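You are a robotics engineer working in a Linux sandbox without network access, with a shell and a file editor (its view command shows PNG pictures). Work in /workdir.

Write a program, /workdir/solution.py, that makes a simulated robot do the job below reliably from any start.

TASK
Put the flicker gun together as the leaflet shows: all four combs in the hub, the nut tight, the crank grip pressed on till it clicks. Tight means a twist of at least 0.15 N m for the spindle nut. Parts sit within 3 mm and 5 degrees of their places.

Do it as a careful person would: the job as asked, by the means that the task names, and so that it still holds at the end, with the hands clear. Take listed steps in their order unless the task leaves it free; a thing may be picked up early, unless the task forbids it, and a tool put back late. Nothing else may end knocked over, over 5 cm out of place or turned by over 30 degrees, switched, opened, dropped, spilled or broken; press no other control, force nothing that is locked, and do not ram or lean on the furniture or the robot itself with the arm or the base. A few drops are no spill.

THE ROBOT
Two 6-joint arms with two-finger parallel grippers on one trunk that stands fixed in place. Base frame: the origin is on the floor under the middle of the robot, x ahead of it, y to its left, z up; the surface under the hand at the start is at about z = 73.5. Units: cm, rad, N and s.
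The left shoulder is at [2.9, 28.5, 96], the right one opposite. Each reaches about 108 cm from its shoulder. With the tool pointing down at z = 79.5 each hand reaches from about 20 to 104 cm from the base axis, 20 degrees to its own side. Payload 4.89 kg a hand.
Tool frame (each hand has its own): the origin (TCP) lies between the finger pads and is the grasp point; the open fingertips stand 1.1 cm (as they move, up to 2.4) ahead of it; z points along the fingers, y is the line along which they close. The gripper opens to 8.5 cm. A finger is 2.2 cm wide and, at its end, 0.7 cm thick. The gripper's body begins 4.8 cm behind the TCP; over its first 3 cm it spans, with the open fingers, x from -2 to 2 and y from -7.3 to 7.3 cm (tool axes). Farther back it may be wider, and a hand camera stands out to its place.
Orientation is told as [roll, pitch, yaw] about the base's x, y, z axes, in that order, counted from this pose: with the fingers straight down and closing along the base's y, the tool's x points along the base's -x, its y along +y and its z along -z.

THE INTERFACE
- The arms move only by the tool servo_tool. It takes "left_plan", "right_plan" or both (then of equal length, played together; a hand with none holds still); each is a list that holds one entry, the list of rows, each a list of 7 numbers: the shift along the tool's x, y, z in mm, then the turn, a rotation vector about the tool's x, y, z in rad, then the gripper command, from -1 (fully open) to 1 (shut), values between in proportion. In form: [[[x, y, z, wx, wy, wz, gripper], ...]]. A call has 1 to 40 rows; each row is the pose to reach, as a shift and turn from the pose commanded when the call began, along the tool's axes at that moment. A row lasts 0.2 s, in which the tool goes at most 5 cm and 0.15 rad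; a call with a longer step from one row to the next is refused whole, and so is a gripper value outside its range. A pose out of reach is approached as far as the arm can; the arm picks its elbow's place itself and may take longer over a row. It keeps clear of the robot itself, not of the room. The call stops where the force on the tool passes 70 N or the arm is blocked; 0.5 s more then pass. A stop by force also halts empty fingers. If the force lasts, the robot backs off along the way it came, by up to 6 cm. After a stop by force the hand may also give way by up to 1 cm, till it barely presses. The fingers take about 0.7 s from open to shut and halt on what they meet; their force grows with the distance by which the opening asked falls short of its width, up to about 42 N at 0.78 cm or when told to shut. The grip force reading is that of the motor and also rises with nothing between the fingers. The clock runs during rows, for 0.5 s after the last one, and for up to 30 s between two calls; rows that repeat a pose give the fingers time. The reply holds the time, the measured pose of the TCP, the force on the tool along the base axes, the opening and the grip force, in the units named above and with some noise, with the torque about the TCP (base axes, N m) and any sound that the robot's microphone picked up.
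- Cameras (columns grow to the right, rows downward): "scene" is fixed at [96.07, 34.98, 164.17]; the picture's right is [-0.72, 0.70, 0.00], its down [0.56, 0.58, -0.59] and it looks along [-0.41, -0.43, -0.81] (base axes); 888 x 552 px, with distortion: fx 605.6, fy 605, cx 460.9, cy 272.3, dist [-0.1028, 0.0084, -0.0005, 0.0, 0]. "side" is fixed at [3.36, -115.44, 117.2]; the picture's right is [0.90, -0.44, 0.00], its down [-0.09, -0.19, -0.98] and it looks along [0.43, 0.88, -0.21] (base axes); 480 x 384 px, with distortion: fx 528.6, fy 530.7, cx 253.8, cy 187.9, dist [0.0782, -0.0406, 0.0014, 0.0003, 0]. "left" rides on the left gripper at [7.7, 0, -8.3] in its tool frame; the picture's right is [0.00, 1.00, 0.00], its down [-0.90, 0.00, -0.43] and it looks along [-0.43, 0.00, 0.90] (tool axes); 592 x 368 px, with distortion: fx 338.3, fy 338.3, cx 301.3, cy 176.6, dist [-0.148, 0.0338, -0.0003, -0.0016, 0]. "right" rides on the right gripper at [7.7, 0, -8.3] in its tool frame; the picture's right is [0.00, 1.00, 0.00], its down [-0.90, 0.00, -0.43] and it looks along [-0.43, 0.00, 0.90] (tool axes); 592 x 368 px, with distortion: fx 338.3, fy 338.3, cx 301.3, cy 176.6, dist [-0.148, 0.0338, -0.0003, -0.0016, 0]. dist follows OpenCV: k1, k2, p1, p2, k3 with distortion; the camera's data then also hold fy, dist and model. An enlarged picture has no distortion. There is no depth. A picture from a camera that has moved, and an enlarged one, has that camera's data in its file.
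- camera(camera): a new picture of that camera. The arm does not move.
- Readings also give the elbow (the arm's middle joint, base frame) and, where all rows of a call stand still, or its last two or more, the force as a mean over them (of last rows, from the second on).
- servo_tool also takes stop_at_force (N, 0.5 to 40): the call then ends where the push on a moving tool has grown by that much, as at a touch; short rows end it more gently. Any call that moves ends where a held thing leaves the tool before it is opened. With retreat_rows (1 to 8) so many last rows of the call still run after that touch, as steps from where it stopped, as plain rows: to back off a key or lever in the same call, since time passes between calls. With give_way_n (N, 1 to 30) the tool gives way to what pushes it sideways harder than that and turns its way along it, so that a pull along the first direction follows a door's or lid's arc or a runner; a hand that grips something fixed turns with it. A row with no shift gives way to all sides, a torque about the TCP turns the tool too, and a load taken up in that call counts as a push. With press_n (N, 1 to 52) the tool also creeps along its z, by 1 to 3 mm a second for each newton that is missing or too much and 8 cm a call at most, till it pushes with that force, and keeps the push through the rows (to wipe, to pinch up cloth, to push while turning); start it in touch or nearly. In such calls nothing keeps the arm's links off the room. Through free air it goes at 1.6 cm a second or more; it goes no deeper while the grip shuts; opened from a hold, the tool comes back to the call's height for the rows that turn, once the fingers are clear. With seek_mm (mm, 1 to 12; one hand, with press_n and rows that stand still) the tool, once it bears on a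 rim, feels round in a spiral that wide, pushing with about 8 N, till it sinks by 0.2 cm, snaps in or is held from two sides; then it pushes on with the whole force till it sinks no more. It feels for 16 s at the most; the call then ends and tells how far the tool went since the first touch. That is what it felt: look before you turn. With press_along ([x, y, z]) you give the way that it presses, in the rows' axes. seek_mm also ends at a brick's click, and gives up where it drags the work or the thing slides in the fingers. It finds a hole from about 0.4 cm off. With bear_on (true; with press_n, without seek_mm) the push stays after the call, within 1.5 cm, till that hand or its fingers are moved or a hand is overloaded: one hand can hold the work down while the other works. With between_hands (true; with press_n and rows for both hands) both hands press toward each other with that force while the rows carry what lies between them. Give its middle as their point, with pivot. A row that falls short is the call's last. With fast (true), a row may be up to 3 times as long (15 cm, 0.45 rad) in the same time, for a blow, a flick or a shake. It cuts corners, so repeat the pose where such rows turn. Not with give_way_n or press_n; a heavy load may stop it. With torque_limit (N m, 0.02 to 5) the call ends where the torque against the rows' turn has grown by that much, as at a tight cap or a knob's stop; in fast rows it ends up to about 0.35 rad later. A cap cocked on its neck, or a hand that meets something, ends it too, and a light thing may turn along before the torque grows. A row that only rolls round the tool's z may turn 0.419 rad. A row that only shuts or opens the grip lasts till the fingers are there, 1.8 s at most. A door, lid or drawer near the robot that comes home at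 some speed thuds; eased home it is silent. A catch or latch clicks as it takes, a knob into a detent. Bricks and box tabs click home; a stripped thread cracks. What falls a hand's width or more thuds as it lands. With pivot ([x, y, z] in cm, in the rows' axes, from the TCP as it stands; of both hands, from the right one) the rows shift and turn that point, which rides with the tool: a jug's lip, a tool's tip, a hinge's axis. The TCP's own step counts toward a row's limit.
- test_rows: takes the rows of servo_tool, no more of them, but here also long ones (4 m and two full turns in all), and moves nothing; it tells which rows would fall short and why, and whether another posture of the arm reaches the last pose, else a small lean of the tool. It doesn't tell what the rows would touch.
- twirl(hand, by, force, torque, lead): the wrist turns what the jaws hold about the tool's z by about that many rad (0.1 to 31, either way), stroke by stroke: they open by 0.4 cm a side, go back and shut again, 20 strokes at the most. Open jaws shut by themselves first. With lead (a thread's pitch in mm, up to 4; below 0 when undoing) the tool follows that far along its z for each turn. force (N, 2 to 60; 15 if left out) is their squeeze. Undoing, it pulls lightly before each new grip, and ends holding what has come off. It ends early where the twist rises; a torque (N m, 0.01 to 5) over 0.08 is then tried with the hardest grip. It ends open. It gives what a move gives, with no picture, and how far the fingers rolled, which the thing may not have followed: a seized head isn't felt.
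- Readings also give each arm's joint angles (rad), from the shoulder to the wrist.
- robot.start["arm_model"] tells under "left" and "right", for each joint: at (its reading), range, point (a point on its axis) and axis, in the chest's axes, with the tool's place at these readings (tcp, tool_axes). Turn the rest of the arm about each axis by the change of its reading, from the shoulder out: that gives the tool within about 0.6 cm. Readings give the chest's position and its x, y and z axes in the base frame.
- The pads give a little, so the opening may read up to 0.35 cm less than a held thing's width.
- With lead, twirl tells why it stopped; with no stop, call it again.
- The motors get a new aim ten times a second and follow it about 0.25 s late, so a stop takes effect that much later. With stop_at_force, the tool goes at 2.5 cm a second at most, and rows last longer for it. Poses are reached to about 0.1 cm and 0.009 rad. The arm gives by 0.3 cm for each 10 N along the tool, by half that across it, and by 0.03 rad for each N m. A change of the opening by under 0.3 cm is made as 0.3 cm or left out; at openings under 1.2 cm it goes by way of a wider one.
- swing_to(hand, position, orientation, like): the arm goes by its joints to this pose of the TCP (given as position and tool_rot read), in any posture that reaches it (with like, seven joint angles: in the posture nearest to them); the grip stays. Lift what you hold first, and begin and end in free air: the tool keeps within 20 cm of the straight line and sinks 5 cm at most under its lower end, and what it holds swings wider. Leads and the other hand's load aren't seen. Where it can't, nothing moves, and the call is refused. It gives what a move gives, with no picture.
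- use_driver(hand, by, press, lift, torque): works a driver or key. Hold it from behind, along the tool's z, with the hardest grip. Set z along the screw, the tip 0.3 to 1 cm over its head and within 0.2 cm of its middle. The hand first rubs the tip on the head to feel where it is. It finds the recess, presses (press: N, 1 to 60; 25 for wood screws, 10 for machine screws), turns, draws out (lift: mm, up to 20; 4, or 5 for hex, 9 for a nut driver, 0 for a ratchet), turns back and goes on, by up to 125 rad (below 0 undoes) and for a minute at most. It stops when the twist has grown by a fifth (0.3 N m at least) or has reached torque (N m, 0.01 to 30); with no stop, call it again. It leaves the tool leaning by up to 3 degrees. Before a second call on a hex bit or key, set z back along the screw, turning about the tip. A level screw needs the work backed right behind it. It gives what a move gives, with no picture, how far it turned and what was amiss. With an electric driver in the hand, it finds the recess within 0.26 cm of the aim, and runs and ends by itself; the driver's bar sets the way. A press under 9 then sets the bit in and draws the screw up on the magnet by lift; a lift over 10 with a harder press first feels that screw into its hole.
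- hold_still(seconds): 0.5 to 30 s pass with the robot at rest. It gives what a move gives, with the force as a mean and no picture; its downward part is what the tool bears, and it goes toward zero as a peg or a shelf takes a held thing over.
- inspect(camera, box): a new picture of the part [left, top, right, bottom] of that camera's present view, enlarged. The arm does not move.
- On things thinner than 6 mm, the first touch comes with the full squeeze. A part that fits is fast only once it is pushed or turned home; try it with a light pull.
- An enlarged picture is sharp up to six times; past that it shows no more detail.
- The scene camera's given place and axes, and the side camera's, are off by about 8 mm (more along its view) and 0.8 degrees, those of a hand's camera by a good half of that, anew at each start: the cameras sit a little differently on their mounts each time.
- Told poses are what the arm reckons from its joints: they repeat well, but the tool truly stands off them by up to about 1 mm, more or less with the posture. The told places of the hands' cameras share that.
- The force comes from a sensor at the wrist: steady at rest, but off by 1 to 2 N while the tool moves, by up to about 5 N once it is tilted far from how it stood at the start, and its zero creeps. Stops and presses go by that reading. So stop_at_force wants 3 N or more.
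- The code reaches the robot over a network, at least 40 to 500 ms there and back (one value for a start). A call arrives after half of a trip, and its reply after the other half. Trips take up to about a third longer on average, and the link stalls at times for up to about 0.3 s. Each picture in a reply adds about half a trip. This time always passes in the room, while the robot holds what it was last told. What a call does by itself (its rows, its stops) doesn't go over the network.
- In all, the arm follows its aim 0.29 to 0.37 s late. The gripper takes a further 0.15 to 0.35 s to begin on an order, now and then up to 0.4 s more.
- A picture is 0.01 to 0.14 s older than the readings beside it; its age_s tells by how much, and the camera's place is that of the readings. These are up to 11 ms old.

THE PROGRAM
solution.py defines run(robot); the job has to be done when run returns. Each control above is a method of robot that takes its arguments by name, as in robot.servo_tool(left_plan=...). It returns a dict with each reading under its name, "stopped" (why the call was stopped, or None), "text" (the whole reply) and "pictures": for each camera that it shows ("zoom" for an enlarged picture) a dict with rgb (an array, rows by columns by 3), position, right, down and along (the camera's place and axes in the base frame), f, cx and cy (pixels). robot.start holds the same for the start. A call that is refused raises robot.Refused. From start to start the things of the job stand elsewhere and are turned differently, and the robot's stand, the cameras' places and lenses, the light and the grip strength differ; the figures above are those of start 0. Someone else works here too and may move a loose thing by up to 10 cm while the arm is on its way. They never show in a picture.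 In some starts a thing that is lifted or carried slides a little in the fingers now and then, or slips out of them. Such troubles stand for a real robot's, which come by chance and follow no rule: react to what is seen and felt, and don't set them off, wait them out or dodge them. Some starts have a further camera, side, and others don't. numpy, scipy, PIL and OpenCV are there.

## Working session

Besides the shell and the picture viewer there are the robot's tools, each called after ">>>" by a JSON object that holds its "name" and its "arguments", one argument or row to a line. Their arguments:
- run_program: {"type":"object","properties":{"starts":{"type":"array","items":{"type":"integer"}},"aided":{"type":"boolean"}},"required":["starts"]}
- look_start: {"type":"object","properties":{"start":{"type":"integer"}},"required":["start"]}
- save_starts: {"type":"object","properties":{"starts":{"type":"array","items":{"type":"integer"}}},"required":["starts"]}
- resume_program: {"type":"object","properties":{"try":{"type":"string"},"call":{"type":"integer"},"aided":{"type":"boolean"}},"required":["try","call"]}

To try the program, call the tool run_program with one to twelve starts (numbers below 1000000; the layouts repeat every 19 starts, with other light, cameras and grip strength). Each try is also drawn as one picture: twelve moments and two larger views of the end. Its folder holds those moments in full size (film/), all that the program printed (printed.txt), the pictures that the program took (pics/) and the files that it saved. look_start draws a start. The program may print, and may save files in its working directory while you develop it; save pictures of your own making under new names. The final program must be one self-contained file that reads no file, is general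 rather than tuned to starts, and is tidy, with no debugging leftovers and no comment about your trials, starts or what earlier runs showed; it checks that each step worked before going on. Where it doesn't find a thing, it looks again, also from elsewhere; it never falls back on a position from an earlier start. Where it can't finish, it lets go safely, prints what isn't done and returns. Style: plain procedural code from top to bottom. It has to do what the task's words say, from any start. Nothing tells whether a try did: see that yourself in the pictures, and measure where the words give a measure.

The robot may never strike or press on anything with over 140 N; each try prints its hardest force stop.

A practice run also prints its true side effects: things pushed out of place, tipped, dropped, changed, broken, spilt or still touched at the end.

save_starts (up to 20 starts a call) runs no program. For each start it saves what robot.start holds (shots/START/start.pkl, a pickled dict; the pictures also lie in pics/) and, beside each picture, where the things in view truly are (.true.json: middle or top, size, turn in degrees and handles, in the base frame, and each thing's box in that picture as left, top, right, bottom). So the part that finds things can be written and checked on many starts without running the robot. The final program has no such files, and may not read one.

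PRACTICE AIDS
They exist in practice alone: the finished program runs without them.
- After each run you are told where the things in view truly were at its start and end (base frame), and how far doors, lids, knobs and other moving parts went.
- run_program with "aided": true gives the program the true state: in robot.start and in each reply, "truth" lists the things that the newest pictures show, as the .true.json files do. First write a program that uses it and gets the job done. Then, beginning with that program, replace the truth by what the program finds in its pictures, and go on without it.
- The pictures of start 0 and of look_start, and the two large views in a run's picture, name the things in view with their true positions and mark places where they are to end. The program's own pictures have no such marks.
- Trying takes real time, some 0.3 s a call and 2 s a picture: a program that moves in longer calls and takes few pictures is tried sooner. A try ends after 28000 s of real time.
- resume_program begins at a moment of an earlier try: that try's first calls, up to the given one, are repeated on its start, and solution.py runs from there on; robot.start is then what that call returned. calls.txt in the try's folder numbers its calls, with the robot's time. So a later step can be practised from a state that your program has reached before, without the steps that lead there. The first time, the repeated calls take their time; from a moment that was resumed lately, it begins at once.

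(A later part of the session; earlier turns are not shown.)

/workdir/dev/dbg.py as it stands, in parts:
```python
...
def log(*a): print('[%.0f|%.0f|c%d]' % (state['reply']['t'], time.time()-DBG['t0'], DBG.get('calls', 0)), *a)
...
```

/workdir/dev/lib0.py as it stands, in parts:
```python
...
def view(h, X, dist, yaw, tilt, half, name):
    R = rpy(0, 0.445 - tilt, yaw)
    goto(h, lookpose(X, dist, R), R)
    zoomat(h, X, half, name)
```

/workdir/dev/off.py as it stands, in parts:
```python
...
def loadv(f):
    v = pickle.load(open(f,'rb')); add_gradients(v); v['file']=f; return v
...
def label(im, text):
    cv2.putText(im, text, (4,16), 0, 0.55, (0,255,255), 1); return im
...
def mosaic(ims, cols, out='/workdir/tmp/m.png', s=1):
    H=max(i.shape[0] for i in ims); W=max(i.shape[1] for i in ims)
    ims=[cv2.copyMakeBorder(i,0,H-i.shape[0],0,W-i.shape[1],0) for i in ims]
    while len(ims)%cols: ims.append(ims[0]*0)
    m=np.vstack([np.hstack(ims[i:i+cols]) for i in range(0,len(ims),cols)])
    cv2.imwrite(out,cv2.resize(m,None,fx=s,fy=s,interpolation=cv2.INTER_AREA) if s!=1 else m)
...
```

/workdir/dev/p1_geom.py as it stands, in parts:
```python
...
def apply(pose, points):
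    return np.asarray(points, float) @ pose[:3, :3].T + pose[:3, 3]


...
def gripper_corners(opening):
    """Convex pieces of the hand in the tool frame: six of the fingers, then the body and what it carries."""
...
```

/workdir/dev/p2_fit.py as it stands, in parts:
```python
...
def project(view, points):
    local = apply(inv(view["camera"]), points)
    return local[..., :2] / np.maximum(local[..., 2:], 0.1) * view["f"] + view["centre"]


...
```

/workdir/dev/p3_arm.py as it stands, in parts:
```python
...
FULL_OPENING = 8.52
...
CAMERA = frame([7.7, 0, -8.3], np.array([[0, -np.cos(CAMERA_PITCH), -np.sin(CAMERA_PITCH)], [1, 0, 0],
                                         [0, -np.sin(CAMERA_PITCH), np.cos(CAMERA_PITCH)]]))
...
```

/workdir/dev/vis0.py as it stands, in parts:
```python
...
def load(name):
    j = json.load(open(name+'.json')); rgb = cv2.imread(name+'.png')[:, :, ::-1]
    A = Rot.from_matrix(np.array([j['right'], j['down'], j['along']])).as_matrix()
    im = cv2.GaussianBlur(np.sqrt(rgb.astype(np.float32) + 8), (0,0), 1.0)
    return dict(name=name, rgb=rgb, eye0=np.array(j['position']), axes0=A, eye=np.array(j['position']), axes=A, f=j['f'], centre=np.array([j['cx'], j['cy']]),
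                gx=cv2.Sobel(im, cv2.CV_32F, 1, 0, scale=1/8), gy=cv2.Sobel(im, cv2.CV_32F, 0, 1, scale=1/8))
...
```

```bash
cd /workdir; cat dev/p5_see.py dev/p6_job.py dev/t4.py
```

```text
# ---------------------------------------------------------------- finding things

def resting_guesses(name, centre):
    """The ways in which the thing may stand or lie with its middle at this point."""
    yaws = np.arange(24) * PI / 12
    standing = {"hub": yaws[:6], "roller": yaws[:1], "nut": yaws[:1], "grip": yaws[:1]}.get(name, yaws)
    turns = [turn(0, 0, yaw) for yaw in standing]
    if name in ("hub", "roller", "nut", "grip"):
        turns += [turn(0, 0, yaw) @ turn(0, PI / 2, 0) for yaw in (yaws if name in ("grip", "nut") else yaws[:12])]
    if name == "nut":
        turns += [turn(0, 0, yaw) @ turn(0, 0.7, 0) for yaw in yaws[::2]]
    return [shift(*centre) @ way @ shift(*-middle(MODELS[name])) for way in turns]


def search(name, guesses, views, span):
    """Match the guesses, then try tipped and spun versions of the best one for as long as that helps."""
    model = MODELS[name]
    pose, quality = match(model, guesses, views, span)
    twists = [(0.2, 0, 0), (-0.2, 0, 0), (0, 0.2, 0), (0, -0.2, 0), (0, 0, 0)]
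    twists += [(0, 0, k * PI / 12) for k in range(1, 6) if name == "hub"]
    for _ in range(3):
        other, better = match(model, [pose @ turned_about(middle(model), *twist) for twist in twists], views,
                              (0.6, 0.6, 0.6), keep=len(twists))
        gain = better - quality
        if gain > 0:
            pose, quality = other, better
        if gain < 0.02:
            break
    return pose, quality


def examine(hand, thing):
    """Look at a loose thing from close by, correct its pose, and give the views."""
    name, centre = thing["name"], centre_of(thing)
    radius = norm(MODELS[name]["edges"][:, :3] - middle(MODELS[name]), axis=1).max()
    others, views = other_things(thing), []
    set_opening(hand, FULL_OPENING)
    for tool in viewpoints(hand, points_of(name, thing["pose"]), max(19, 2.2 * radius), (0.6, 0.5), others):
        travel(hand, tool)
        views.append(behind(look(hand, centre, radius + 1.5), others))
    pose, quality = search(name, resting_guesses(name, centre) + [thing["pose"]], views, (2.2, 2.2, 1.5))
    if quality < 0.4:
        raise Trouble(f"the {name} isn't seen where it was")
    thing["pose"] = pose
    return views


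def calibrate(hand):
    """Find how the camera sits on the hand, and the drum's pose, from views all round the drum."""
    model, drum, views = MODELS["drum"], state["drum"], []
    points = points_of("drum", drum)
    use(hand)
    for tool in viewpoints(hand, points[points[:, 2] > drum[2, 3] + 8], 26, (0.75, 0.3, 0.3, 0.15), gun_parts() + state["loose"]):
        travel(hand, tool)
        views.append(look(hand, points, 1.2))
    seen = [match(model, [drum], [view], (2.5, 2.5, 0), np.array([0.01, 0.01, 0.1, 1, 1, 1]))[0] for view in views]
    mount = state[hand]["mount"]
    for reach in (3, 3, 3, 3, 2):
        rows, offsets, weights = [], [], []
        for view, own in zip(views, seen):
            points, slopes, found, weight = edge_equations(model, own, view, reach)
            camera = view["tool"] @ mount
            change = view["camera"] @ inv(camera) @ drum @ inv(own)
            offsets.append(found - (slopes * (apply(change, points) - points)).sum(1))
            rows.append(np.c_[np.cross(points - drum[:3, 3], slopes), slopes,
                              -np.cross(points - camera[:3, 3], slopes) @ camera[:3, :3], -slopes @ camera[:3, :3]])
            weights.append(weight)
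        rows, offsets, weights = np.vstack(rows), np.concatenate(offsets), np.concatenate(weights)
        stiffness = 1 / np.r_[LEVEL, FREE] ** 2
        step = robust_solution(rows, offsets, weights, max(reach, np.abs(offsets).mean() * 5), stiffness, np.zeros(12))
        drum = nudged(drum, step[:6], drum[:3, 3])
        mount = mount @ shift(*step[9:]) @ turn(*step[6:9])
    if min(support(model, drum, {**view, "camera": view["tool"] @ mount}) for view in views) < 0.4:
        raise Trouble(f"the {hand} camera's views of the drum don't agree")
    state[hand]["mount"] = mount
    state.update(drum=drum, looked_with=hand)


def gun_model():
    return joined(MODELS["drum"], *[moved(MODELS[part["name"]], part["pose"]) for part in state["fitted"]])


def held_things(hand, view):
    held = state[hand]["held"]
    return [{"name": held["name"], "pose": view["tool"] @ held["pose"]}] if held else []


def inspect_gun(hand):
    """Measure the drum's pose afresh, and give the views."""
    model, views = gun_model(), []
    points = apply(state["drum"], model["edges"][::5, :3])
    use(hand)
    if not state[hand]["held"]:
        set_opening(hand, FULL_OPENING)
    for tool in viewpoints(hand, points[points[:, 2] > state["drum"][2, 3] + 8], 26, (0.35, 0.6), other_things(None)):
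        travel(hand, tool)
        view = look(hand, points, 0.8)
        views.append(behind(view, held_things(hand, view)))
    drum, quality = match(model, [state["drum"] @ turn(0, 0, yaw) for yaw in (0, -0.1, 0.1)], views, (1.5, 1.5, 0), LEVEL, 2)
    if quality < 0.35:
        raise Trouble("the drum isn't seen where it was")
    state.update(drum=drum, looked_with=hand)
    return views


def measure_part(index, views):
    """The pose in the drum's frame that the views show for a fitted part, and its support."""
    parts = gun_parts()
    part = parts.pop(index + 1)
    guesses = [shift(0, 0, rise) @ part["pose"] for rise in (0, 0.3, 0.6, 0.9, 1.3, 1.8)]
    model, views = MODELS[part["name"]], [behind(view, parts) for view in views]
    leeway = np.array([0.02, 0.02, 0.05, 0.05, 0.05, 0.05])
    pose, quality = best_support(model, [refine(model, guess, views, leeway, (10, 6, 4, 3)) for guess in guesses], views)
    return inv(state["drum"]) @ pose, quality


# ---------------------------------------------------------------- taking and fitting parts

STEPS = ["hub", "comb", "comb", "comb", "comb", "roller", "cover", "crank", "nut", "grip"]
# Heights above its seat at which a part first meets something on its way down.
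ENTRIES = {"hub": (13.2, 12.0), "comb": (8.4,), "roller": (9.7,), "cover": (4.6, 3.4, 1.1), "crank": (2.9, 1.7),
           "nut": (1.1,), "grip": (1.2,)}


def fitted(name):
    return [part["pose"] for part in state["fitted"] if part["name"] == name]


def seats_for(name):
    """Every pose in the drum's frame that the part may take in the gun."""
    quarters = [turn(0, 0, k * PI / 2) for k in range(4)]
    spins = [turn(0, 0, k * PI / 12) for k in range(24)]
    if name == "hub":
        return [shift(0, 0, 0.3) @ quarter for quarter in quarters]
    if name == "comb":
        slots = [fitted("hub")[0] @ quarter @ shift(SLOT_RADIUS, 0, 0) for quarter in quarters]
        return [slot for slot in slots if all(norm(slot[:3, 3] - comb[:3, 3]) > 1 for comb in fitted("comb"))]
    if name == "roller":
        return [shift(*ROLLER_PIN, 0.3) @ spin for spin in spins]
    if name == "cover":
        return [shift(0, 0, 8.9)]
    if name == "crank":
        return [shift(0, 0, 10.6)]
    if name == "nut":
        return [shift(0, 0, 12.4) @ spin for spin in spins]
    return [fitted("crank")[0] @ shift(*CRANK_PIN, 1.0) @ spin for spin in spins]


def lower(hand, depth, slow_at, force):
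    """Go straight down, gently near the depths at which a touch is expected, until the force has grown."""
    depths = [0.0]
    while depths[-1] < depth:
        gentle = any(-0.5 < depths[-1] - touch < 0.25 for touch in slow_at)
        depths.append(min(depths[-1] + (0.07 if gentle else 0.3), depth))
    start = tool_pose(hand)
    return follow(hand, [shift(0, 0, -d) @ start for d in depths[1:]], stop_at_force=force)["stopped"]


def check_width(hand, name):
    if abs(reading(hand, "width") - GRASPS[name][0]) > (0.12 if name == "comb" else 0.4):
        raise Trouble(f"the fingers read {reading(hand, 'width')} cm, so they don't hold the {name} properly")


def take(hand, thing, grasp, views):
    name, model = thing["name"], MODELS[thing["name"]]
    set_opening(hand, GRASPS[name][1])
    travel(hand, shift(0, 0, 5) @ thing["pose"] @ grasp)
    view = behind(look(hand, points_of(name, thing["pose"]), 0.8), other_things(thing))
    if match(model, [thing["pose"]], [view], (0, 0, 0), TIGHT * 5)[1] < 0.25:
        raise Trouble(f"the {name} is no longer where it was seen")
    pose = thing["pose"] = refine(model, thing["pose"], views + [view], FREE, (6, 4, 3))
    goal = pose @ grasp
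    move(hand, shift(0, 0, 2.4) @ goal, 1.0, stop_at_force=8)
    settle(hand, shift(0, 0, 2.4) @ goal, within=0.06)
    depth = tool_pose(hand)[2, 3] - goal[2, 3]
    if lower(hand, depth, (depth - 0.4, depth), 5):
        if tool_pose(hand)[2, 3] - goal[2, 3] > 0.3:
            pads = gripper_corners(GRASPS[name][1])
            state["felt"].append(apply(tool_pose(hand), np.vstack([pads[0][1::2], pads[3][1::2]])))
            move_by(hand, (0, 0, 4))
            raise Trouble(f"a finger met something beside the {name}")
        move_by(hand, (0, 0, 0.1))
    set_opening(hand, 0)
    in_hand = inv(tool_pose(hand)) @ pose
    pinch = apply(in_hand @ grasp, [0, 0, 1.5])
    state[hand]["held"] = {"name": name, "pose": shift(0, -pinch[1], 0) @ in_hand, "from": thing}
    check_width(hand, name)
    move_by(hand, (0, 0, 2.5), 0.4)
    check_width(hand, name)


def check_hold(hand):
    """Look at the held part, and follow it if it has slid or turned between the pads."""
    held = state[hand]["held"]
    name, model = held["name"], MODELS[held["name"]]
    check_width(hand, name)
    shown = box(-0.4, 0.4, -0.4, 0.4, 0, 8.4) if name == "comb" else model["edges"][::5, :3]
    view = look(hand, apply(tool_pose(hand) @ held["pose"], shown), 0.8)
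    axis = held["pose"][:3, 2]
    across = unit(np.cross([0, 1, 0], axis))
    pinch = frame([0, 0, fingertip(GRASPS[name][0]) - 1], np.c_[across, np.cross(axis, across), axis])
    view.update(camera=inv(pinch) @ state[hand]["mount"], blockers=moved_hulls(view["blockers"], inv(view["tool"] @ pinch)))
    pose, spin = inv(pinch) @ held["pose"], 0.1 if name in ("hub", "cover", "crank") else 0.002
    spun = [pose @ turn(0, 0, angle) for angle in spin * np.linspace(-2.4, 2.4, 13 if spin > 0.01 else 1)]
    pose = match(model, spun if spin > 0.01 else [pose], [view], (0, 0, 0), np.array([0.002, 0.002, spin, 0.02, 0.02, 0.02]), 3)[0]
    kept = support(model, pose, view)
    guesses = [turn(0, angle, 0) @ pose for angle in np.linspace(-0.3, 0.3, 13)]
    slid, quality = match(model, guesses, [view], (1.0, 0, 1.5), np.array([0.005, 0.1, spin, 0.3, 0.02, 0.3]))
    held["pose"] = pinch @ (slid if quality > kept + 0.12 else pose)
    return kept, quality


def check_seat(hand, seat):
    """Look at the seat past the held part, and correct the drum's pose by what shows there."""
    model, place = gun_model(), apply(state["drum"] @ seat, [0, 0, ENTRIES[state[hand]["held"]["name"]][-1]])
    view = look(hand, place, 4.0)
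    view = behind(view, held_things(hand, view))
    if visible_edges(model, state["drum"], view)[3].sum() < 200:
        return
    drum, quality = match(model, [state["drum"]], [view], (0.3, 0.3, 0), np.array([1e-5, 1e-5, 0.002, 0.1, 0.1, 0.003]))
    if quality < 0.25:
        raise Trouble("the gun isn't seen where it was")
    state["drum"] = drum


def height_over(hand, seat):
    return (inv(seat) @ tool_pose(hand) @ state[hand]["held"]["pose"])[2, 3]


def insert(hand, seat, entries, home):
    """Slide the held part down to within home of the seat; where it catches, lift it and try a little aside."""
    in_hand = state[hand]["held"]["pose"]
    rings = [(0, 0)] + [(0.09 * ring, k * PI / (3 * ring)) for ring in (1, 2) for k in range(6 * ring)]
    height = entries[0] + 0.3
    move(hand, seat @ shift(0, 0, height + 0.3) @ inv(in_hand), 1.0, stop_at_force=8)
    for count, (radius, angle) in enumerate(rings):
        aim = seat @ shift(radius * np.cos(angle), radius * np.sin(angle), height) @ turn(0, 0, 0.03 * (0, 1, -1)[count % 3])
        settle(hand, aim @ inv(in_hand), in_hand[:3, 3])
        while True:
            before = height_over(hand, seat)
            lower(hand, before + 0.4, [before - entry for entry in (*entries, home, 0)], 6)
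            height = height_over(hand, seat)
            if height < home:
                return
            if before - height < 0.12:
                break
        height += 0.25
        move_by(hand, (0, 0, 0.25))
    raise Trouble(f"the {state[hand]['held']['name']} catches {height:.1f} cm above its seat")


def release(hand):
    set_opening(hand, GRASPS[state[hand]["held"]["name"]][0] + 1.1)
    state[hand]["held"] = None
    move_by(hand, (0, 0, 4), 1.0)


def screw_on(hand, seat):
    for _ in range(8):
        reply = call("twirl", hand=hand, by=12, force=20, lead=1.0, torque=0.25)
        state[hand]["grip"] = None
        if "torque" in str(reply["stopped"]):
            return
    raise Trouble("the nut doesn't come tight")


def press_on(hand, seat):
    for force in (15, 30, 42, 52):
        reply = follow(hand, [tool_pose(hand)] * 8, press_n=force, press_along=(-tool_pose(hand)[2, :3]).tolist())
        if "click" in reply["text"]:
            return
    raise Trouble("the grip doesn't click on")


def fit(hand, seat):
    """Carry the held part to its seat (in the drum's frame) and put it on."""
    name = state[hand]["held"]["name"]
    above = state["drum"] @ seat
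    above[2, 3] = max(state["ceiling"], above[2, 3] + ENTRIES[name][0] + 2)
    travel(hand, above @ inv(state[hand]["held"]["pose"]))
    check_hold(hand)
    check_seat(hand, seat)
    insert(hand, state["drum"] @ seat, ENTRIES[name], {"nut": 0.9, "grip": 0.7}.get(name, 0.2))
    if name == "nut":
        screw_on(hand, seat)
    if name == "grip":
        press_on(hand, seat)
    release(hand)


def install(name):
    thing = max((thing for thing in state["loose"] if thing["name"] == name), key=lambda thing: thing["pose"][0, 3])
    rise = ENTRIES[name][0] + 0.5
    hand = nearer_hand(centre_of(thing))
    for _ in range(2):
        use(hand)
        if state["looked_with"] != hand:
            inspect_gun(hand)
        views = examine(hand, thing)
        seats = seats_for(name)
        choice = plan_either_end(thing, [state["drum"] @ seat for seat in seats], rise, hand, name == "nut")
        if choice is None:
            raise Trouble(f"no grasp on the {name} lets it be fitted")
        if choice["hand"] == hand:
            break
        hand = choice["hand"]
    thing["pose"] = choice["pose"]
    take(hand, thing, choice["grasp"], views)
    state["loose"] = [other for other in state["loose"] if other is not thing]
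    fit(hand, seats[choice["seat"]])
    part = {"name": name, "pose": seats[choice["seat"]]}
    state["fitted"].append(part)
    state["ceiling"] = max(points_of(thing["name"], thing["pose"])[:, 2].max() for thing in gun_parts()) + 1.5
    pose, quality = measure_part(len(state["fitted"]) - 1, inspect_gun(hand))
    if name in ("hub", "cover", "crank"):
        part["pose"] = shift(pose[0, 3], pose[1, 3], part["pose"][2, 3]) @ turn(0, 0, heading(pose))


def begin(robot):
    state.update(robot=robot, reply=robot.start, ceiling=TABLE + 16, loose=[], fitted=[], felt=[], looked_with=None)
    for hand in SIDE:
        lens = robot.camera(camera=hand)["pictures"][hand]
        state[hand] = {"grip": None, "held": None, "mount": CAMERA, "lens": lens,
                       "shoulder": np.array([6.0, 42.0 * SIDE[hand], 96.0])}
        set_opening(hand, FULL_OPENING)


def snapshot(tag):
    r = call('camera', camera='scene'); cv2.imwrite('scene_%s_%d.jpg' % (tag, DBG['calls']), r['pictures']['scene']['rgb'][:, :, ::-1])
    log('   truth', [(NAMES.get(t['name']), t['centre'], t['yaw'], t['tilt']) for t in true_things() if NAMES.get(t['name']) == tag])
def run(robot):
    import traceback
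    try:
        begin(robot); aided_survey()
        for hand in ('left', 'right'): calibrate(hand)
        for name in STEPS:
            for attempt in range(3):
                try:
                    install(name); break
                except Trouble as e:
                    log('TROUBLE', name, e); snapshot(name)
                    for hand in SIDE:
                        if state[hand]['held']:
                            look(hand, apply(tool_pose(hand), box(-6, 6, -6, 6, 0, 8))); return
                    for hand in SIDE: park(hand)
                    snapshot(name)
                    now = [t for t in true_things() if NAMES.get(t['name']) == name]
                    if name != 'comb' and now:
                        state['loose'] = [t for t in state['loose'] if t['name'] != name] + [{'name': name, 'pose': true_pose(now[0])}]
            else: return
        for hand in SIDE: park(hand)
        log('end')
    except Exception: print(traceback.format_exc()[-600:])
    finally: print('\n' * 30 + 'done')
```

```bash
cd /workdir; cat dev/dbg.py dev/off.py dev/mos.py tmp/slides.py tmp/plan_test.py
```

```text
import pickle, time, json, sys
DBG = {'n': 0, 't0': time.time(), 'tag': 'x', 'last': []}
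NAMES = {'slotted hub':'hub','spring comb':'comb','flick roller':'roller','side cover':'cover','crank':'crank','spindle nut':'nut','crank grip':'grip','gun drum':'drum','flicker gun work board':'board'}
def fmt(T):
    return '[%.2f %.2f %.2f] lean %.1f %.1f head %.1f' % (*T[:3, 3], *np.degrees(lean_of(T[:3, 2]))[:2], np.degrees(heading(T)))
def log(*a): print('[%.0f|%.0f|c%d]' % (state['reply']['t'], time.time()-DBG['t0'], DBG.get('calls', 0)), *a)
def true_things(reply=None):
    t = (reply or state['reply']).get('truth') or []
    return t['things'] if isinstance(t, dict) else t
def tr(name): return [(t['centre'], t['yaw'], t['tilt']) for t in true_things() if NAMES.get(t['name']) == name]
def status(hand):
    r = state['reply']
    return 'F %s M %s w %s %s' % (r[hand+'_ft_force'], r[hand+'_wrist_torque'], r[hand+'_width'], [l[:150] for l in r['text'].split('\n') if not l.startswith(('left', 'right', 'chest', 't:'))])
def wrapped(f):
    name = f.__name__[2:]; inner = globals()[name]
    globals()[name] = lambda *a, **k: f(inner, *a, **k)
@wrapped
def w_call(inner, control, **k):
    r = inner(control, **k); DBG['calls'] = DBG.get('calls', 0) + 1
    extra = [l for l in r['text'].split('\n') if not l.startswith(('left', 'right', 'chest', 't:'))]
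    if control != 'inspect' and extra and not (len(extra) == 1 and 'changed by as much' in extra[0]): log('   >', control, [l[:200] for l in extra], k.get('press_n', ''))
    return r
@wrapped
def w_look(inner, hand, *a, **k):
    v = inner(hand, *a, **k); DBG['n'] += 1
    caller = sys._getframe(2).f_code.co_name
    v['id'] = 'v%03d_%s_%s' % (DBG['n'], DBG['tag'], caller)
    keep = {k: x for k, x in v.items() if isinstance(k, str) and k not in ('gx', 'gy')}
    keep.update(hand=hand, truth=true_things(), mount=state[hand]['mount'], held=state[hand]['held'], drum=state.get('drum'), fitted=state['fitted'], loose=state['loose'], width=float(reading(hand, 'width')))
    pickle.dump(keep, open(v['id'] + '.pkl', 'wb'))
    return v
@wrapped
def w_match(inner, model, guesses, views, *a, **k):
    pose, q = inner(model, guesses, views, *a, **k)
    caller = sys._getframe(2).f_code.co_name
    name = next((n for n, m in MODELS.items() if m is model), 'gun')
    if caller in ('check_seat', 'take', 'inspect_gun') or (caller == 'check_hold' and a[0][0]):
        log('  ', caller, name, 'q %.2f' % q, 'change', fmt(inv(guesses[len(guesses)//2 if caller == 'check_hold' else 0]) @ pose), views[-1]['id'][:4])
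    if caller != 'calibrate':
        for v in views:
            im = np.ascontiguousarray(v['rgb'][:, :, ::-1])
            for x, y in visible_edges(model, pose, v)[1]: cv2.circle(im, (int(x*16), int(y*16)), 11, (0, 255, 0), -1, cv2.LINE_AA, 4)
            cv2.imwrite(v['id'] + ('_part' if caller == 'measure_part' else '') + '.jpg', im)
    return pose, q
@wrapped
def w_search(inner, name, *a, **k):
    pose, q = inner(name, *a, **k); log('   search', name, 'q %.2f' % q, fmt(pose), 'centre', apply(pose, middle(MODELS[name])).round(2), 'true', tr(name)[:4], a[1][-1]['id'][:4]); return pose, q
@wrapped
def w_plan_either_end(inner, thing, seats, rise, *a, **k):
    t = time.process_time(); r = inner(thing, seats, rise, *a, **k)
    if r is None: log('   plan none'); return r
    def d(T): return 'tilt %.0f str %.1f roll %.2f' % (np.degrees(np.arccos(min(1, -T[2,2]))), wrist(r['hand'], T[:3,3], T[:3,2])[0], wrist_roll(r['hand'], T))
    log('   plan', r['hand'], 'cost %.1f' % r['cost'], 'grasp', fmt(r['grasp'] @ DOWN), 'seat', r['seat'], '| pick', d(r['pose'] @ r['grasp']), '| put', d(shift(0,0,rise) @ seats[r['seat']] @ r['grasp']), 'cpu %.1f' % (time.process_time()-t)); return r
@wrapped
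def w_lower(inner, hand, depth, slow, force):
    r = inner(hand, depth, slow, force); held = state[hand]['held']
    where = fmt(inv(DBG['seat']) @ tool_pose(hand) @ held['pose']) if held and 'seat' in DBG else reading(hand, 'position')
    log('   lower', bool(r), where, status(hand).split(" ['stopped")[0]); return r
@wrapped
def w_insert(inner, hand, seat, *a, **k):
    DBG['seat'] = seat; return inner(hand, seat, *a, **k)
@wrapped
def w_check_hold(inner, hand):
    was = state[hand]['held']['pose']; r = inner(hand); log('   hold taken %.2f %.2f' % r, fmt(inv(was) @ state[hand]['held']['pose']), 'w', reading(hand, 'width'), tr(state[hand]['held']['name'])[:1], 'believed', centre_of({'name': state[hand]['held']['name'], 'pose': tool_pose(hand) @ state[hand]['held']['pose']}).round(2)); return r
@wrapped
def w_measure_part(inner, index, views):
    was = state['fitted'][index]; pose, q = inner(index, views); log('   measured', was['name'], 'q %.2f' % q, fmt(inv(was['pose']) @ pose)); return pose, q
@wrapped
def w_calibrate(inner, hand):
    inner(hand); m = inv(CAMERA) @ state[hand]['mount']; log('calibrated', hand, m[:3,3].round(2), np.degrees(rotvec(m)).round(2), 'drum', fmt(state['drum']), tr('drum'))
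@wrapped
def w_install(inner, name):
    DBG['tag'] = name; save_state(); log('==', name); r = inner(name); log('   true', tr(name), tr('drum')); return r
def save_state():
    keep = {k: v for k, v in state.items() if k not in ('robot', 'reply')}
    pickle.dump(keep, open('state_c%d.pkl' % DBG.get('calls', 0), 'wb'))
def true_pose(t):
    n = NAMES[t['name']]; c = np.array(t['centre']); R = turn(0, 0, np.radians(t['yaw'] + (90 if n in ('cover', 'drum', 'board') else 0)))
    if n == 'board': return shift(c[0], c[1], 74.4) @ R
    if n == 'drum': return shift(*c) @ R @ shift(1.6, 2.6, -6.7)
    return shift(*c) @ R @ shift(*-middle(MODELS[n]))
def aided_survey():
    seen = {}
    for hand, ys in (('right', (-42, -2)), ('left', (40,))):
        use(hand)
        for k, y in enumerate(ys):
            for x in (40, 63, 86)[::-1 if k else 1]:
                point = np.array([x, y, TABLE + 2.0])
                tool = viewpoint(point + [7, 0, 0], 46, 0, 0.2 if x < 50 else 0.35 if x < 80 else 0.6)
                travel(hand, tool)
                look(hand, point + box(-14, 14, -25, 25, 0, 0))
                for t in true_things(): seen[t['name'], tuple(t['centre'])] = t
    for t in seen.values():
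        n = NAMES.get(t['name'])
        if n is None: log('other', t); continue
        if n in ('drum', 'board'): state[n] = true_pose(t)
        else: state['loose'].append({'name': n, 'pose': shift(0.4, -0.3, 0) @ true_pose(t)})
    log('survey', [(t['name'], centre_of(t).round(1).tolist()) for t in state['loose']])
import pickle, glob, json, sys, os, time
for _f in sorted(glob.glob('/workdir/dev/p[0-9]_*.py')): exec(open(_f).read())
NAMES = {'slotted hub':'hub','spring comb':'comb','flick roller':'roller','side cover':'cover','crank':'crank','spindle nut':'nut','crank grip':'grip','gun drum':'drum','flicker gun work board':'board'}
def loadv(f):
    v = pickle.load(open(f,'rb')); add_gradients(v); v['file']=f; return v
def drawn(view, *items, s=1):
    im = cv2.resize(np.ascontiguousarray(view['rgb'][:, :, ::-1]), None, fx=s, fy=s, interpolation=cv2.INTER_CUBIC)
    for model, pose in items:
        for u, v in (visible_edges(MODELS[model] if isinstance(model, str) else model, pose, view)[1]+0.5)*s-0.5:
            cv2.circle(im, (int(u*16), int(v*16)), 12, (0, 255, 0), -1, cv2.LINE_AA, 4)
    return im
def label(im, text):
    cv2.putText(im, text, (4,16), 0, 0.55, (0,255,255), 1); return im
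def fmt(T): return '[%.2f %.2f %.2f] lean %.1f %.1f head %.1f' % (*T[:3, 3], *np.degrees(lean_of(T[:3, 2]))[:2], np.degrees(heading(T)))
def mosaic(ims, cols, out='/workdir/tmp/m.png', s=1):
    H=max(i.shape[0] for i in ims); W=max(i.shape[1] for i in ims)
    ims=[cv2.copyMakeBorder(i,0,H-i.shape[0],0,W-i.shape[1],0) for i in ims]
    while len(ims)%cols: ims.append(ims[0]*0)
    m=np.vstack([np.hstack(ims[i:i+cols]) for i in range(0,len(ims),cols)])
    cv2.imwrite(out,cv2.resize(m,None,fx=s,fy=s,interpolation=cv2.INTER_AREA) if s!=1 else m)
def shapefit(make, p, groups, reaches=(10,8,6,4,3,3), prior=0.3, posestiff=1.0):
    "groups: list of [pose, views]"
    from scipy.spatial import cKDTree
    p=np.array(p,float); p0=p.copy()
    for reach in reaches:
        m=make(p); R=[];O=[];W=[]; n=len(p)+6*len(groups); ds=[]
        for k in range(len(p)):
            q=p.copy(); q[k]+=1e-6; e=make(q)['edges']
            if len(e)!=len(m['edges']): q[k]-=2e-6; e=2*m['edges']-make(q)['edges']
            ds.append((e[:,:3]-m['edges'][:,:3])/1e-6)
        for gi,(pose,views) in enumerate(groups):
            for v in views:
                pts,sl,off,w=edge_equations(m,pose,v,reach)
                idx=cKDTree(apply(pose,m['edges'][:,:3])).query(pts)[1]
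                rows=np.zeros((len(pts),n)); rows[:,len(p)+6*gi:len(p)+6*gi+6]=np.c_[np.cross(pts-pose[:3,3],sl),sl]
                for k in range(len(p)): rows[:,k]=((ds[k][idx]@pose[:3,:3].T)*sl).sum(1)
                R.append(rows);O.append(off);W.append(w)
        st=np.r_[1/np.broadcast_to(prior,p.shape)**2, posestiff*np.ones(6*len(groups))]
        step=robust_solution(np.vstack(R),np.concatenate(O),np.concatenate(W),reach,st,np.r_[p0-p,np.zeros(6*len(groups))])
        p+=step[:len(p)]
        for gi,g in enumerate(groups): g[0]=nudged(g[0],step[len(p)+6*gi:len(p)+6*gi+6],g[0][:3,3])
    return p
import sys, cv2, numpy as np
out, cols, sc = sys.argv[1], int(sys.argv[2]), float(sys.argv[3])
ims=[]
for f in sys.argv[4:]:
    im=cv2.imread(f)
    if im is None: print('missing',f); continue
    im=cv2.resize(im,None,fx=sc,fy=sc,interpolation=cv2.INTER_CUBIC if sc>1 else cv2.INTER_AREA)
    cv2.putText(im,f.split('/')[-1][:-4] if 'runs' not in f else f.split('/')[1][:3]+' '+f.split('/')[-1][:-4],(4,16),0,0.55,(0,255,255),1)
    ims.append(im)
H=max(i.shape[0] for i in ims); W=max(i.shape[1] for i in ims)
ims=[cv2.copyMakeBorder(i,0,H-i.shape[0],0,W-i.shape[1],0) for i in ims]
while len(ims)%cols: ims.append(ims[0]*0)
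cv2.imwrite(out,np.vstack([np.hstack(ims[i:i+cols]) for i in range(0,len(ims),cols)]))
exec(open('/workdir/dev/off.py').read())
for d in sorted(glob.glob('/workdir/runs/%s_*'%sys.argv[1])):
    out=[]
    for f in sorted(glob.glob(d+'/*check_hold.pkl')):
        v=pickle.load(open(f,'rb')); n=v['held']['name']; P=v['tool']@v['held']['pose']; c=apply(P,middle(MODELS[n]))
        ts=[t for g in (f,)+tuple(glob.glob(d+'/v%03d*.pkl'%(int(f.split('/v')[-1][:3])+1))) for t in pickle.load(open(g,'rb'))['truth'] if NAMES.get(t['name'])==n and norm(np.array(t['centre'])-c)<3]
        if not ts: out.append(n+' ?'); continue
        t=ts[0]; dd=v['tool'][:3,:3].T@(np.array(t['centre'])-c)
        out.append('%s %.1f,%.1f,%.1f t%d'%(n,*dd,t['tilt']))
    print(d[-7:], ' | '.join(out))
import glob
for _f in sorted(glob.glob('/workdir/dev/p[0-9]_*.py')): exec(open(_f).read())
exec(open('/workdir/dev/dbg.py').read())
print({n: len(holds_on(n)[0]) for n in GRASPS})
for s in map(int, sys.argv[1:]):
    st=pickle.load(open(f'/workdir/shots/{s}/start.pkl','rb'))
    state.update(reply=st, loose=[], fitted=[], felt=[])
    for h in SIDE: state[h]={'shoulder':np.array([6.0, 42.0 * SIDE[h], 96.0])}
    seen={(t['name'],tuple(t['centre'])):t for f in glob.glob(f'/workdir/shots/{s}/pics/*.true.json') for t in json.load(open(f))['things']}
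    for t in seen.values():
        n=NAMES.get(t['name'])
        if n is None: continue
        if n in('drum','board'): state[n]=true_pose(t)
        else:
            p=true_pose(t)
            if t['tilt']>30: p=p@turned_about(middle(MODELS[n]),0,np.radians(t['tilt']),0)
            state['loose'].append({'name':n,'pose':p})
    print('start',s)
    for name in STEPS:
        c=[t for t in state['loose'] if t['name']==name]
        if not c: print('missing',name); continue
        thing=max(c,key=lambda t:t['pose'][0,3]); h=nearer_hand(centre_of(thing)); seats=seats_for(name)
        t0=time.process_time(); viewpoints(h, points_of(name,thing['pose']),19,(0.6,0.5),other_things(thing)); print(name,'vp %.1f'%(time.process_time()-t0),end='')
        r=plan_either_end(thing,[state['drum']@x for x in seats],ENTRIES[name][0]+0.5,h,name=='nut')
        state['loose']=[o for o in state['loose'] if o is not thing]; state['fitted'].append({'name':name,'pose':seats[r['seat'] if r else 0]})
```

```bash
cd /workdir; ls runs/011_start0 | head -40; cat > tmp/sv.py <<'E'
exec(open('/workdir/dev/off.py').read())
d=sys.argv[1]
ims=[label(np.ascontiguousarray(pickle.load(open(f,'rb'))['rgb'][:,:,::-1]),f.split('/')[-1][:4]) for f in sorted(glob.glob(d+'/v00[1-9]*.pkl'))]
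print([i.shape for i in ims])
mosaic(ims,3,s=0.8)
E
python3 tmp/sv.py runs/011_start13
```

```text
calls.txt
film
film.png
pics
printed.txt
scene_grip_398.jpg
solution.py
state_c102.pkl
state_c135.pkl
state_c168.pkl
state_c201.pkl
state_c234.pkl
state_c273.pkl
state_c300.pkl
state_c357.pkl
state_c42.pkl
state_c70.pkl
v001_x_aided_survey.pkl
v002_x_aided_survey.pkl
v003_x_aided_survey.pkl
v004_x_aided_survey.pkl
v005_x_aided_survey.pkl
v006_x_aided_survey.pkl
v007_x_aided_survey.pkl
v008_x_aided_survey.pkl
v009_x_aided_survey.pkl
v010_x_calibrate.pkl
v011_x_calibrate.pkl
v012_x_calibrate.pkl
v013_x_calibrate.pkl
v014_x_calibrate.pkl
v015_x_calibrate.pkl
v016_x_calibrate.pkl
v017_x_calibrate.pkl
v018_hub_examine.jpg
v018_hub_examine.pkl
v019_hub_examine.jpg
v019_hub_examine.pkl
v020_hub_take.jpg
v020_hub_take.pkl
[(373, 592, 3), (373, 592, 3), (373, 592, 3), (373, 592, 3), (373, 592, 3), (373, 592, 3), (373, 592, 3), (373, 592, 3), (373, 592, 3)]
```

View /workdir/tmp/m.png

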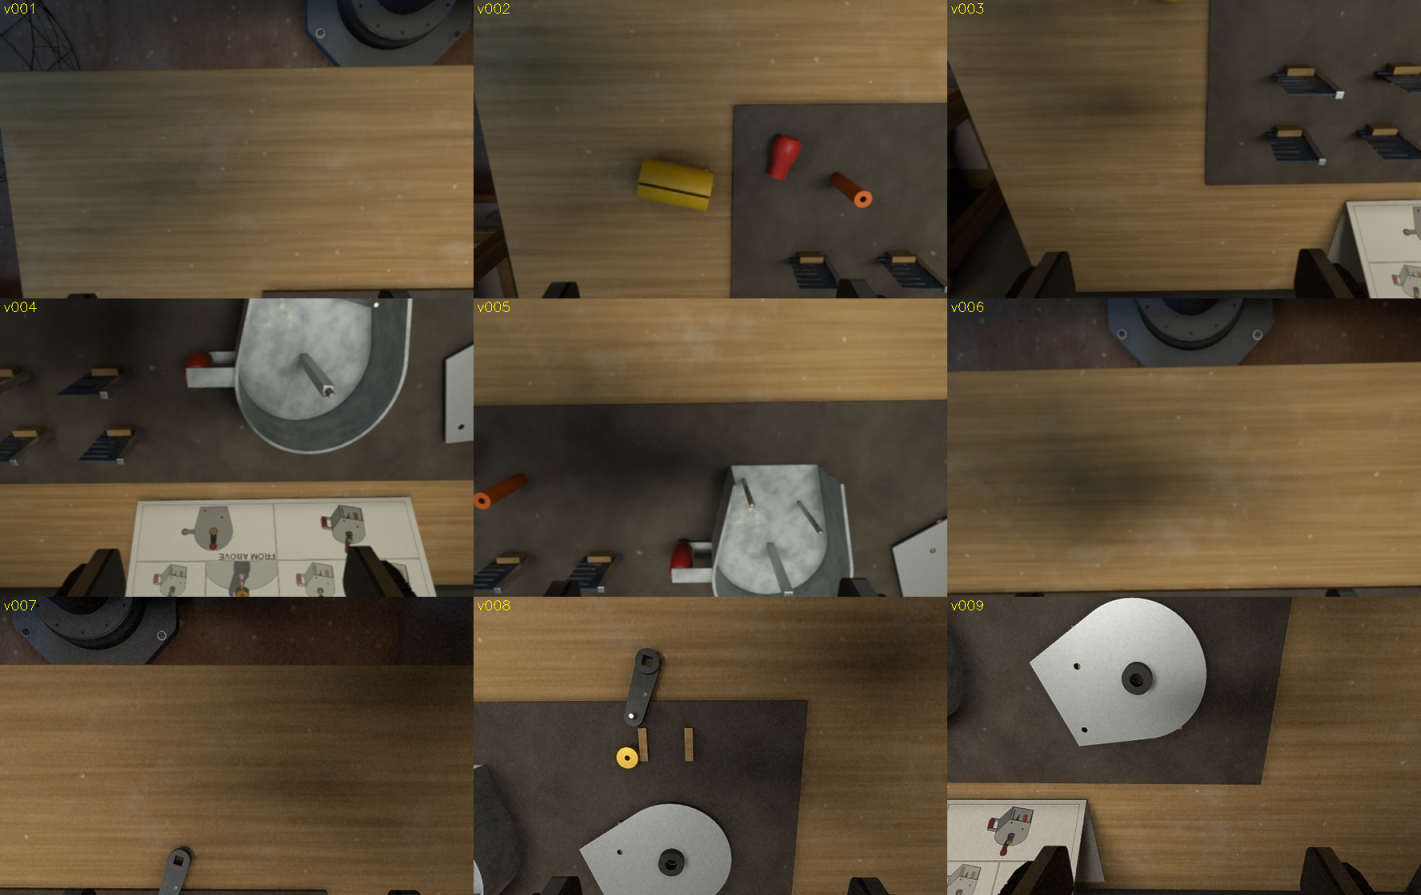

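```bash
cd /workdir; cat > tmp/rect.py <<'E'
exec(open('/workdir/dev/off.py').read())
CELL=0.25
GRID=np.stack(np.meshgrid(np.arange(15,120,CELL),np.arange(-80,80,CELL),indexing='ij'),-1)
def from_above(view,z):
    pts=np.dstack([GRID,np.full(GRID.shape[:2],z)])
    px=project(view,pts).astype(np.float32)
    logs=np.log(cv2.GaussianBlur(view['rgb'].astype(np.float32),(0,0),1.0)+4)
    clear=np.ones(view['rgb'].shape[:2],np.uint8)
    for piece in gripper_corners(FULL_OPENING)[:6]:
        c=project(view,apply(view['tool'],piece))
        if (apply(inv(CAMERA),piece)[:,2]>1).all(): cv2.fillConvexPoly(clear,cv2.convexHull(c.astype(np.int32)),0)
    clear=cv2.erode(clear,np.ones((15,15)))
    return cv2.remap(logs,px[...,0],px[...,1],cv2.INTER_LINEAR), cv2.remap(clear,px[...,0],px[...,1],cv2.INTER_NEAREST)
ims=[]
for d in sys.argv[1:]:
    vs=[loadv(f) for f in sorted(glob.glob('runs/'+d+'/v00[1-9]*.pkl'))]
    L,W=zip(*[from_above(v,75.0) for v in vs]); L=np.array(L); W=np.array(W,float)
    m=(L*W[...,None]).sum(0)/(W.sum(0)[...,None]+1e-6)
    ims.append(np.clip(np.exp(m)[...,::-1]*1.4,0,255).astype(np.uint8)[::-1,::-1].copy())
    br=m[...,2]-m[...,0]
    ims.append(cv2.cvtColor(np.clip((br+0.9)*220,0,255).astype(np.uint8)[::-1,::-1].copy(),cv2.COLOR_GRAY2BGR))
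mosaic(ims,2)
E
python3 tmp/rect.py 011_start13 011_start9 011_start26
```

```text
(no output)
```

View /workdir/tmp/m.png

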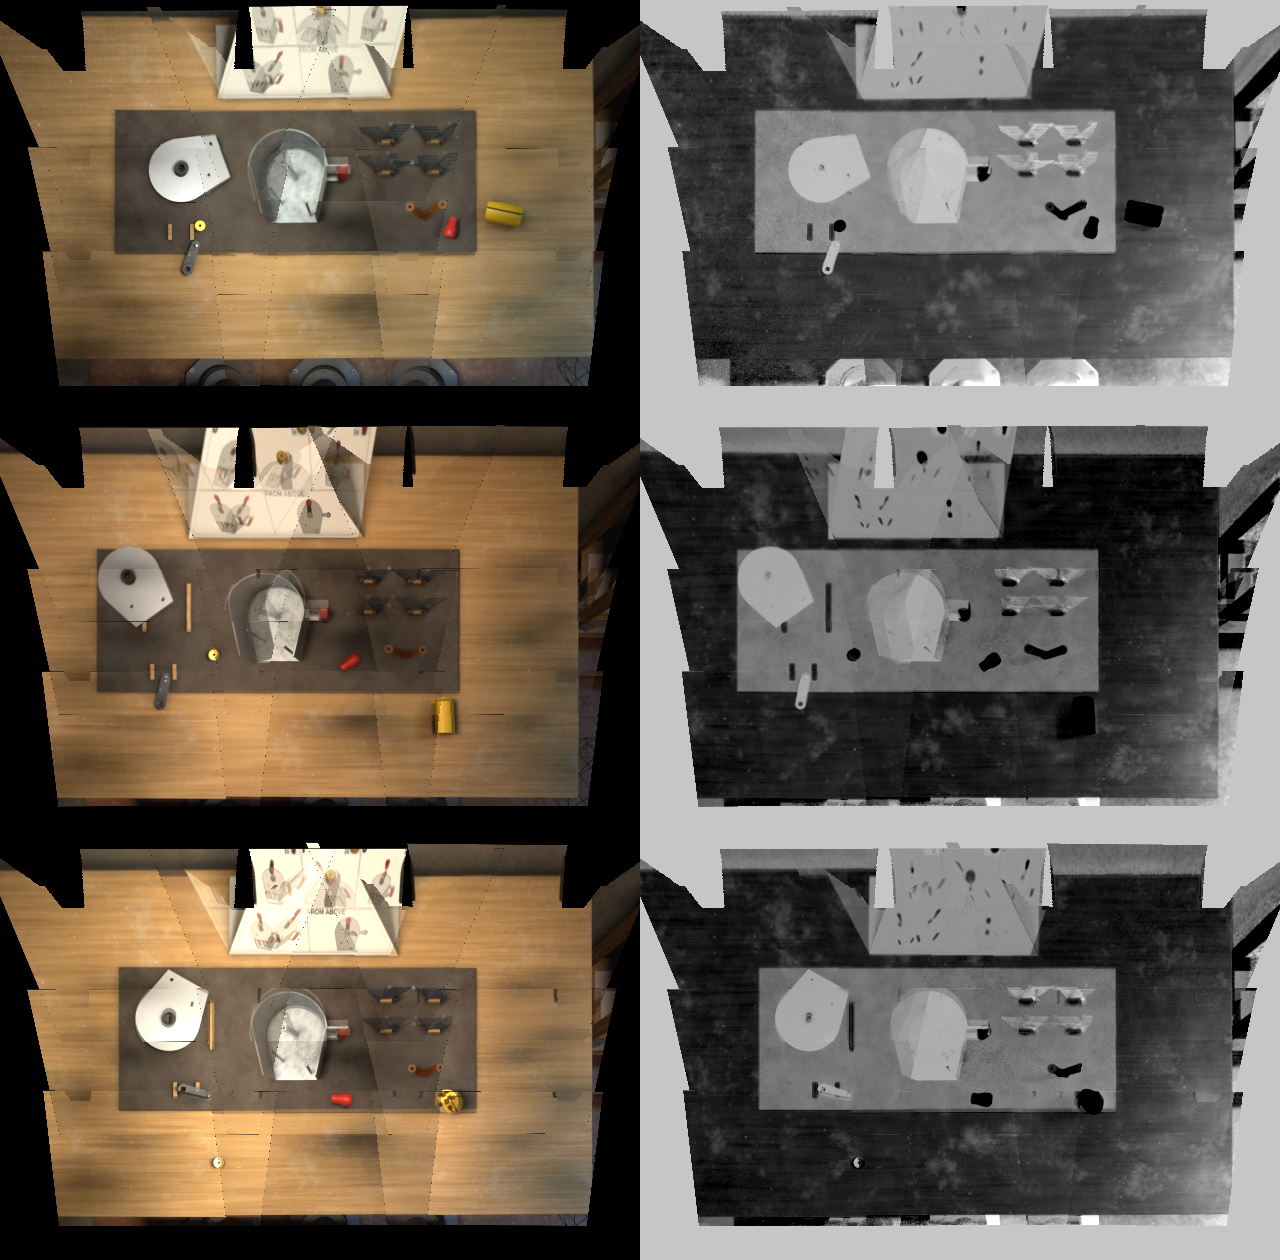

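```bash
cd /workdir; cat > tmp/cv.py <<'E'
exec(open('/workdir/dev/off.py').read())
ims=[]
for f in sys.argv[2:]:
    im=np.ascontiguousarray(pickle.load(open(f,'rb'))['rgb'][:,:,::-1])
    ims.append(label((255*(im/255.)**0.6).astype(np.uint8),f.split('/')[1][4:]+' '+f.split('/')[-1][:-4]))
mosaic(ims,int(sys.argv[1]))
E
python3 tmp/cv.py 3 $(ls runs/011_start0/*comb_examine.pkl | head -2) $(ls runs/011_start0/*comb_check_hold.pkl | head -1) $(ls runs/011_start29/*comb_examine.pkl | head -2) $(ls runs/011_start29/*comb_check_hold.pkl | tail -1) $(ls runs/011_start17/*comb_check_hold.pkl | tail -1) $(ls runs/011_start22/*comb_check_hold.pkl | tail -1) $(ls runs/011_start31/*comb_check_hold.pkl | tail -1)
```

```text
(no output)
```

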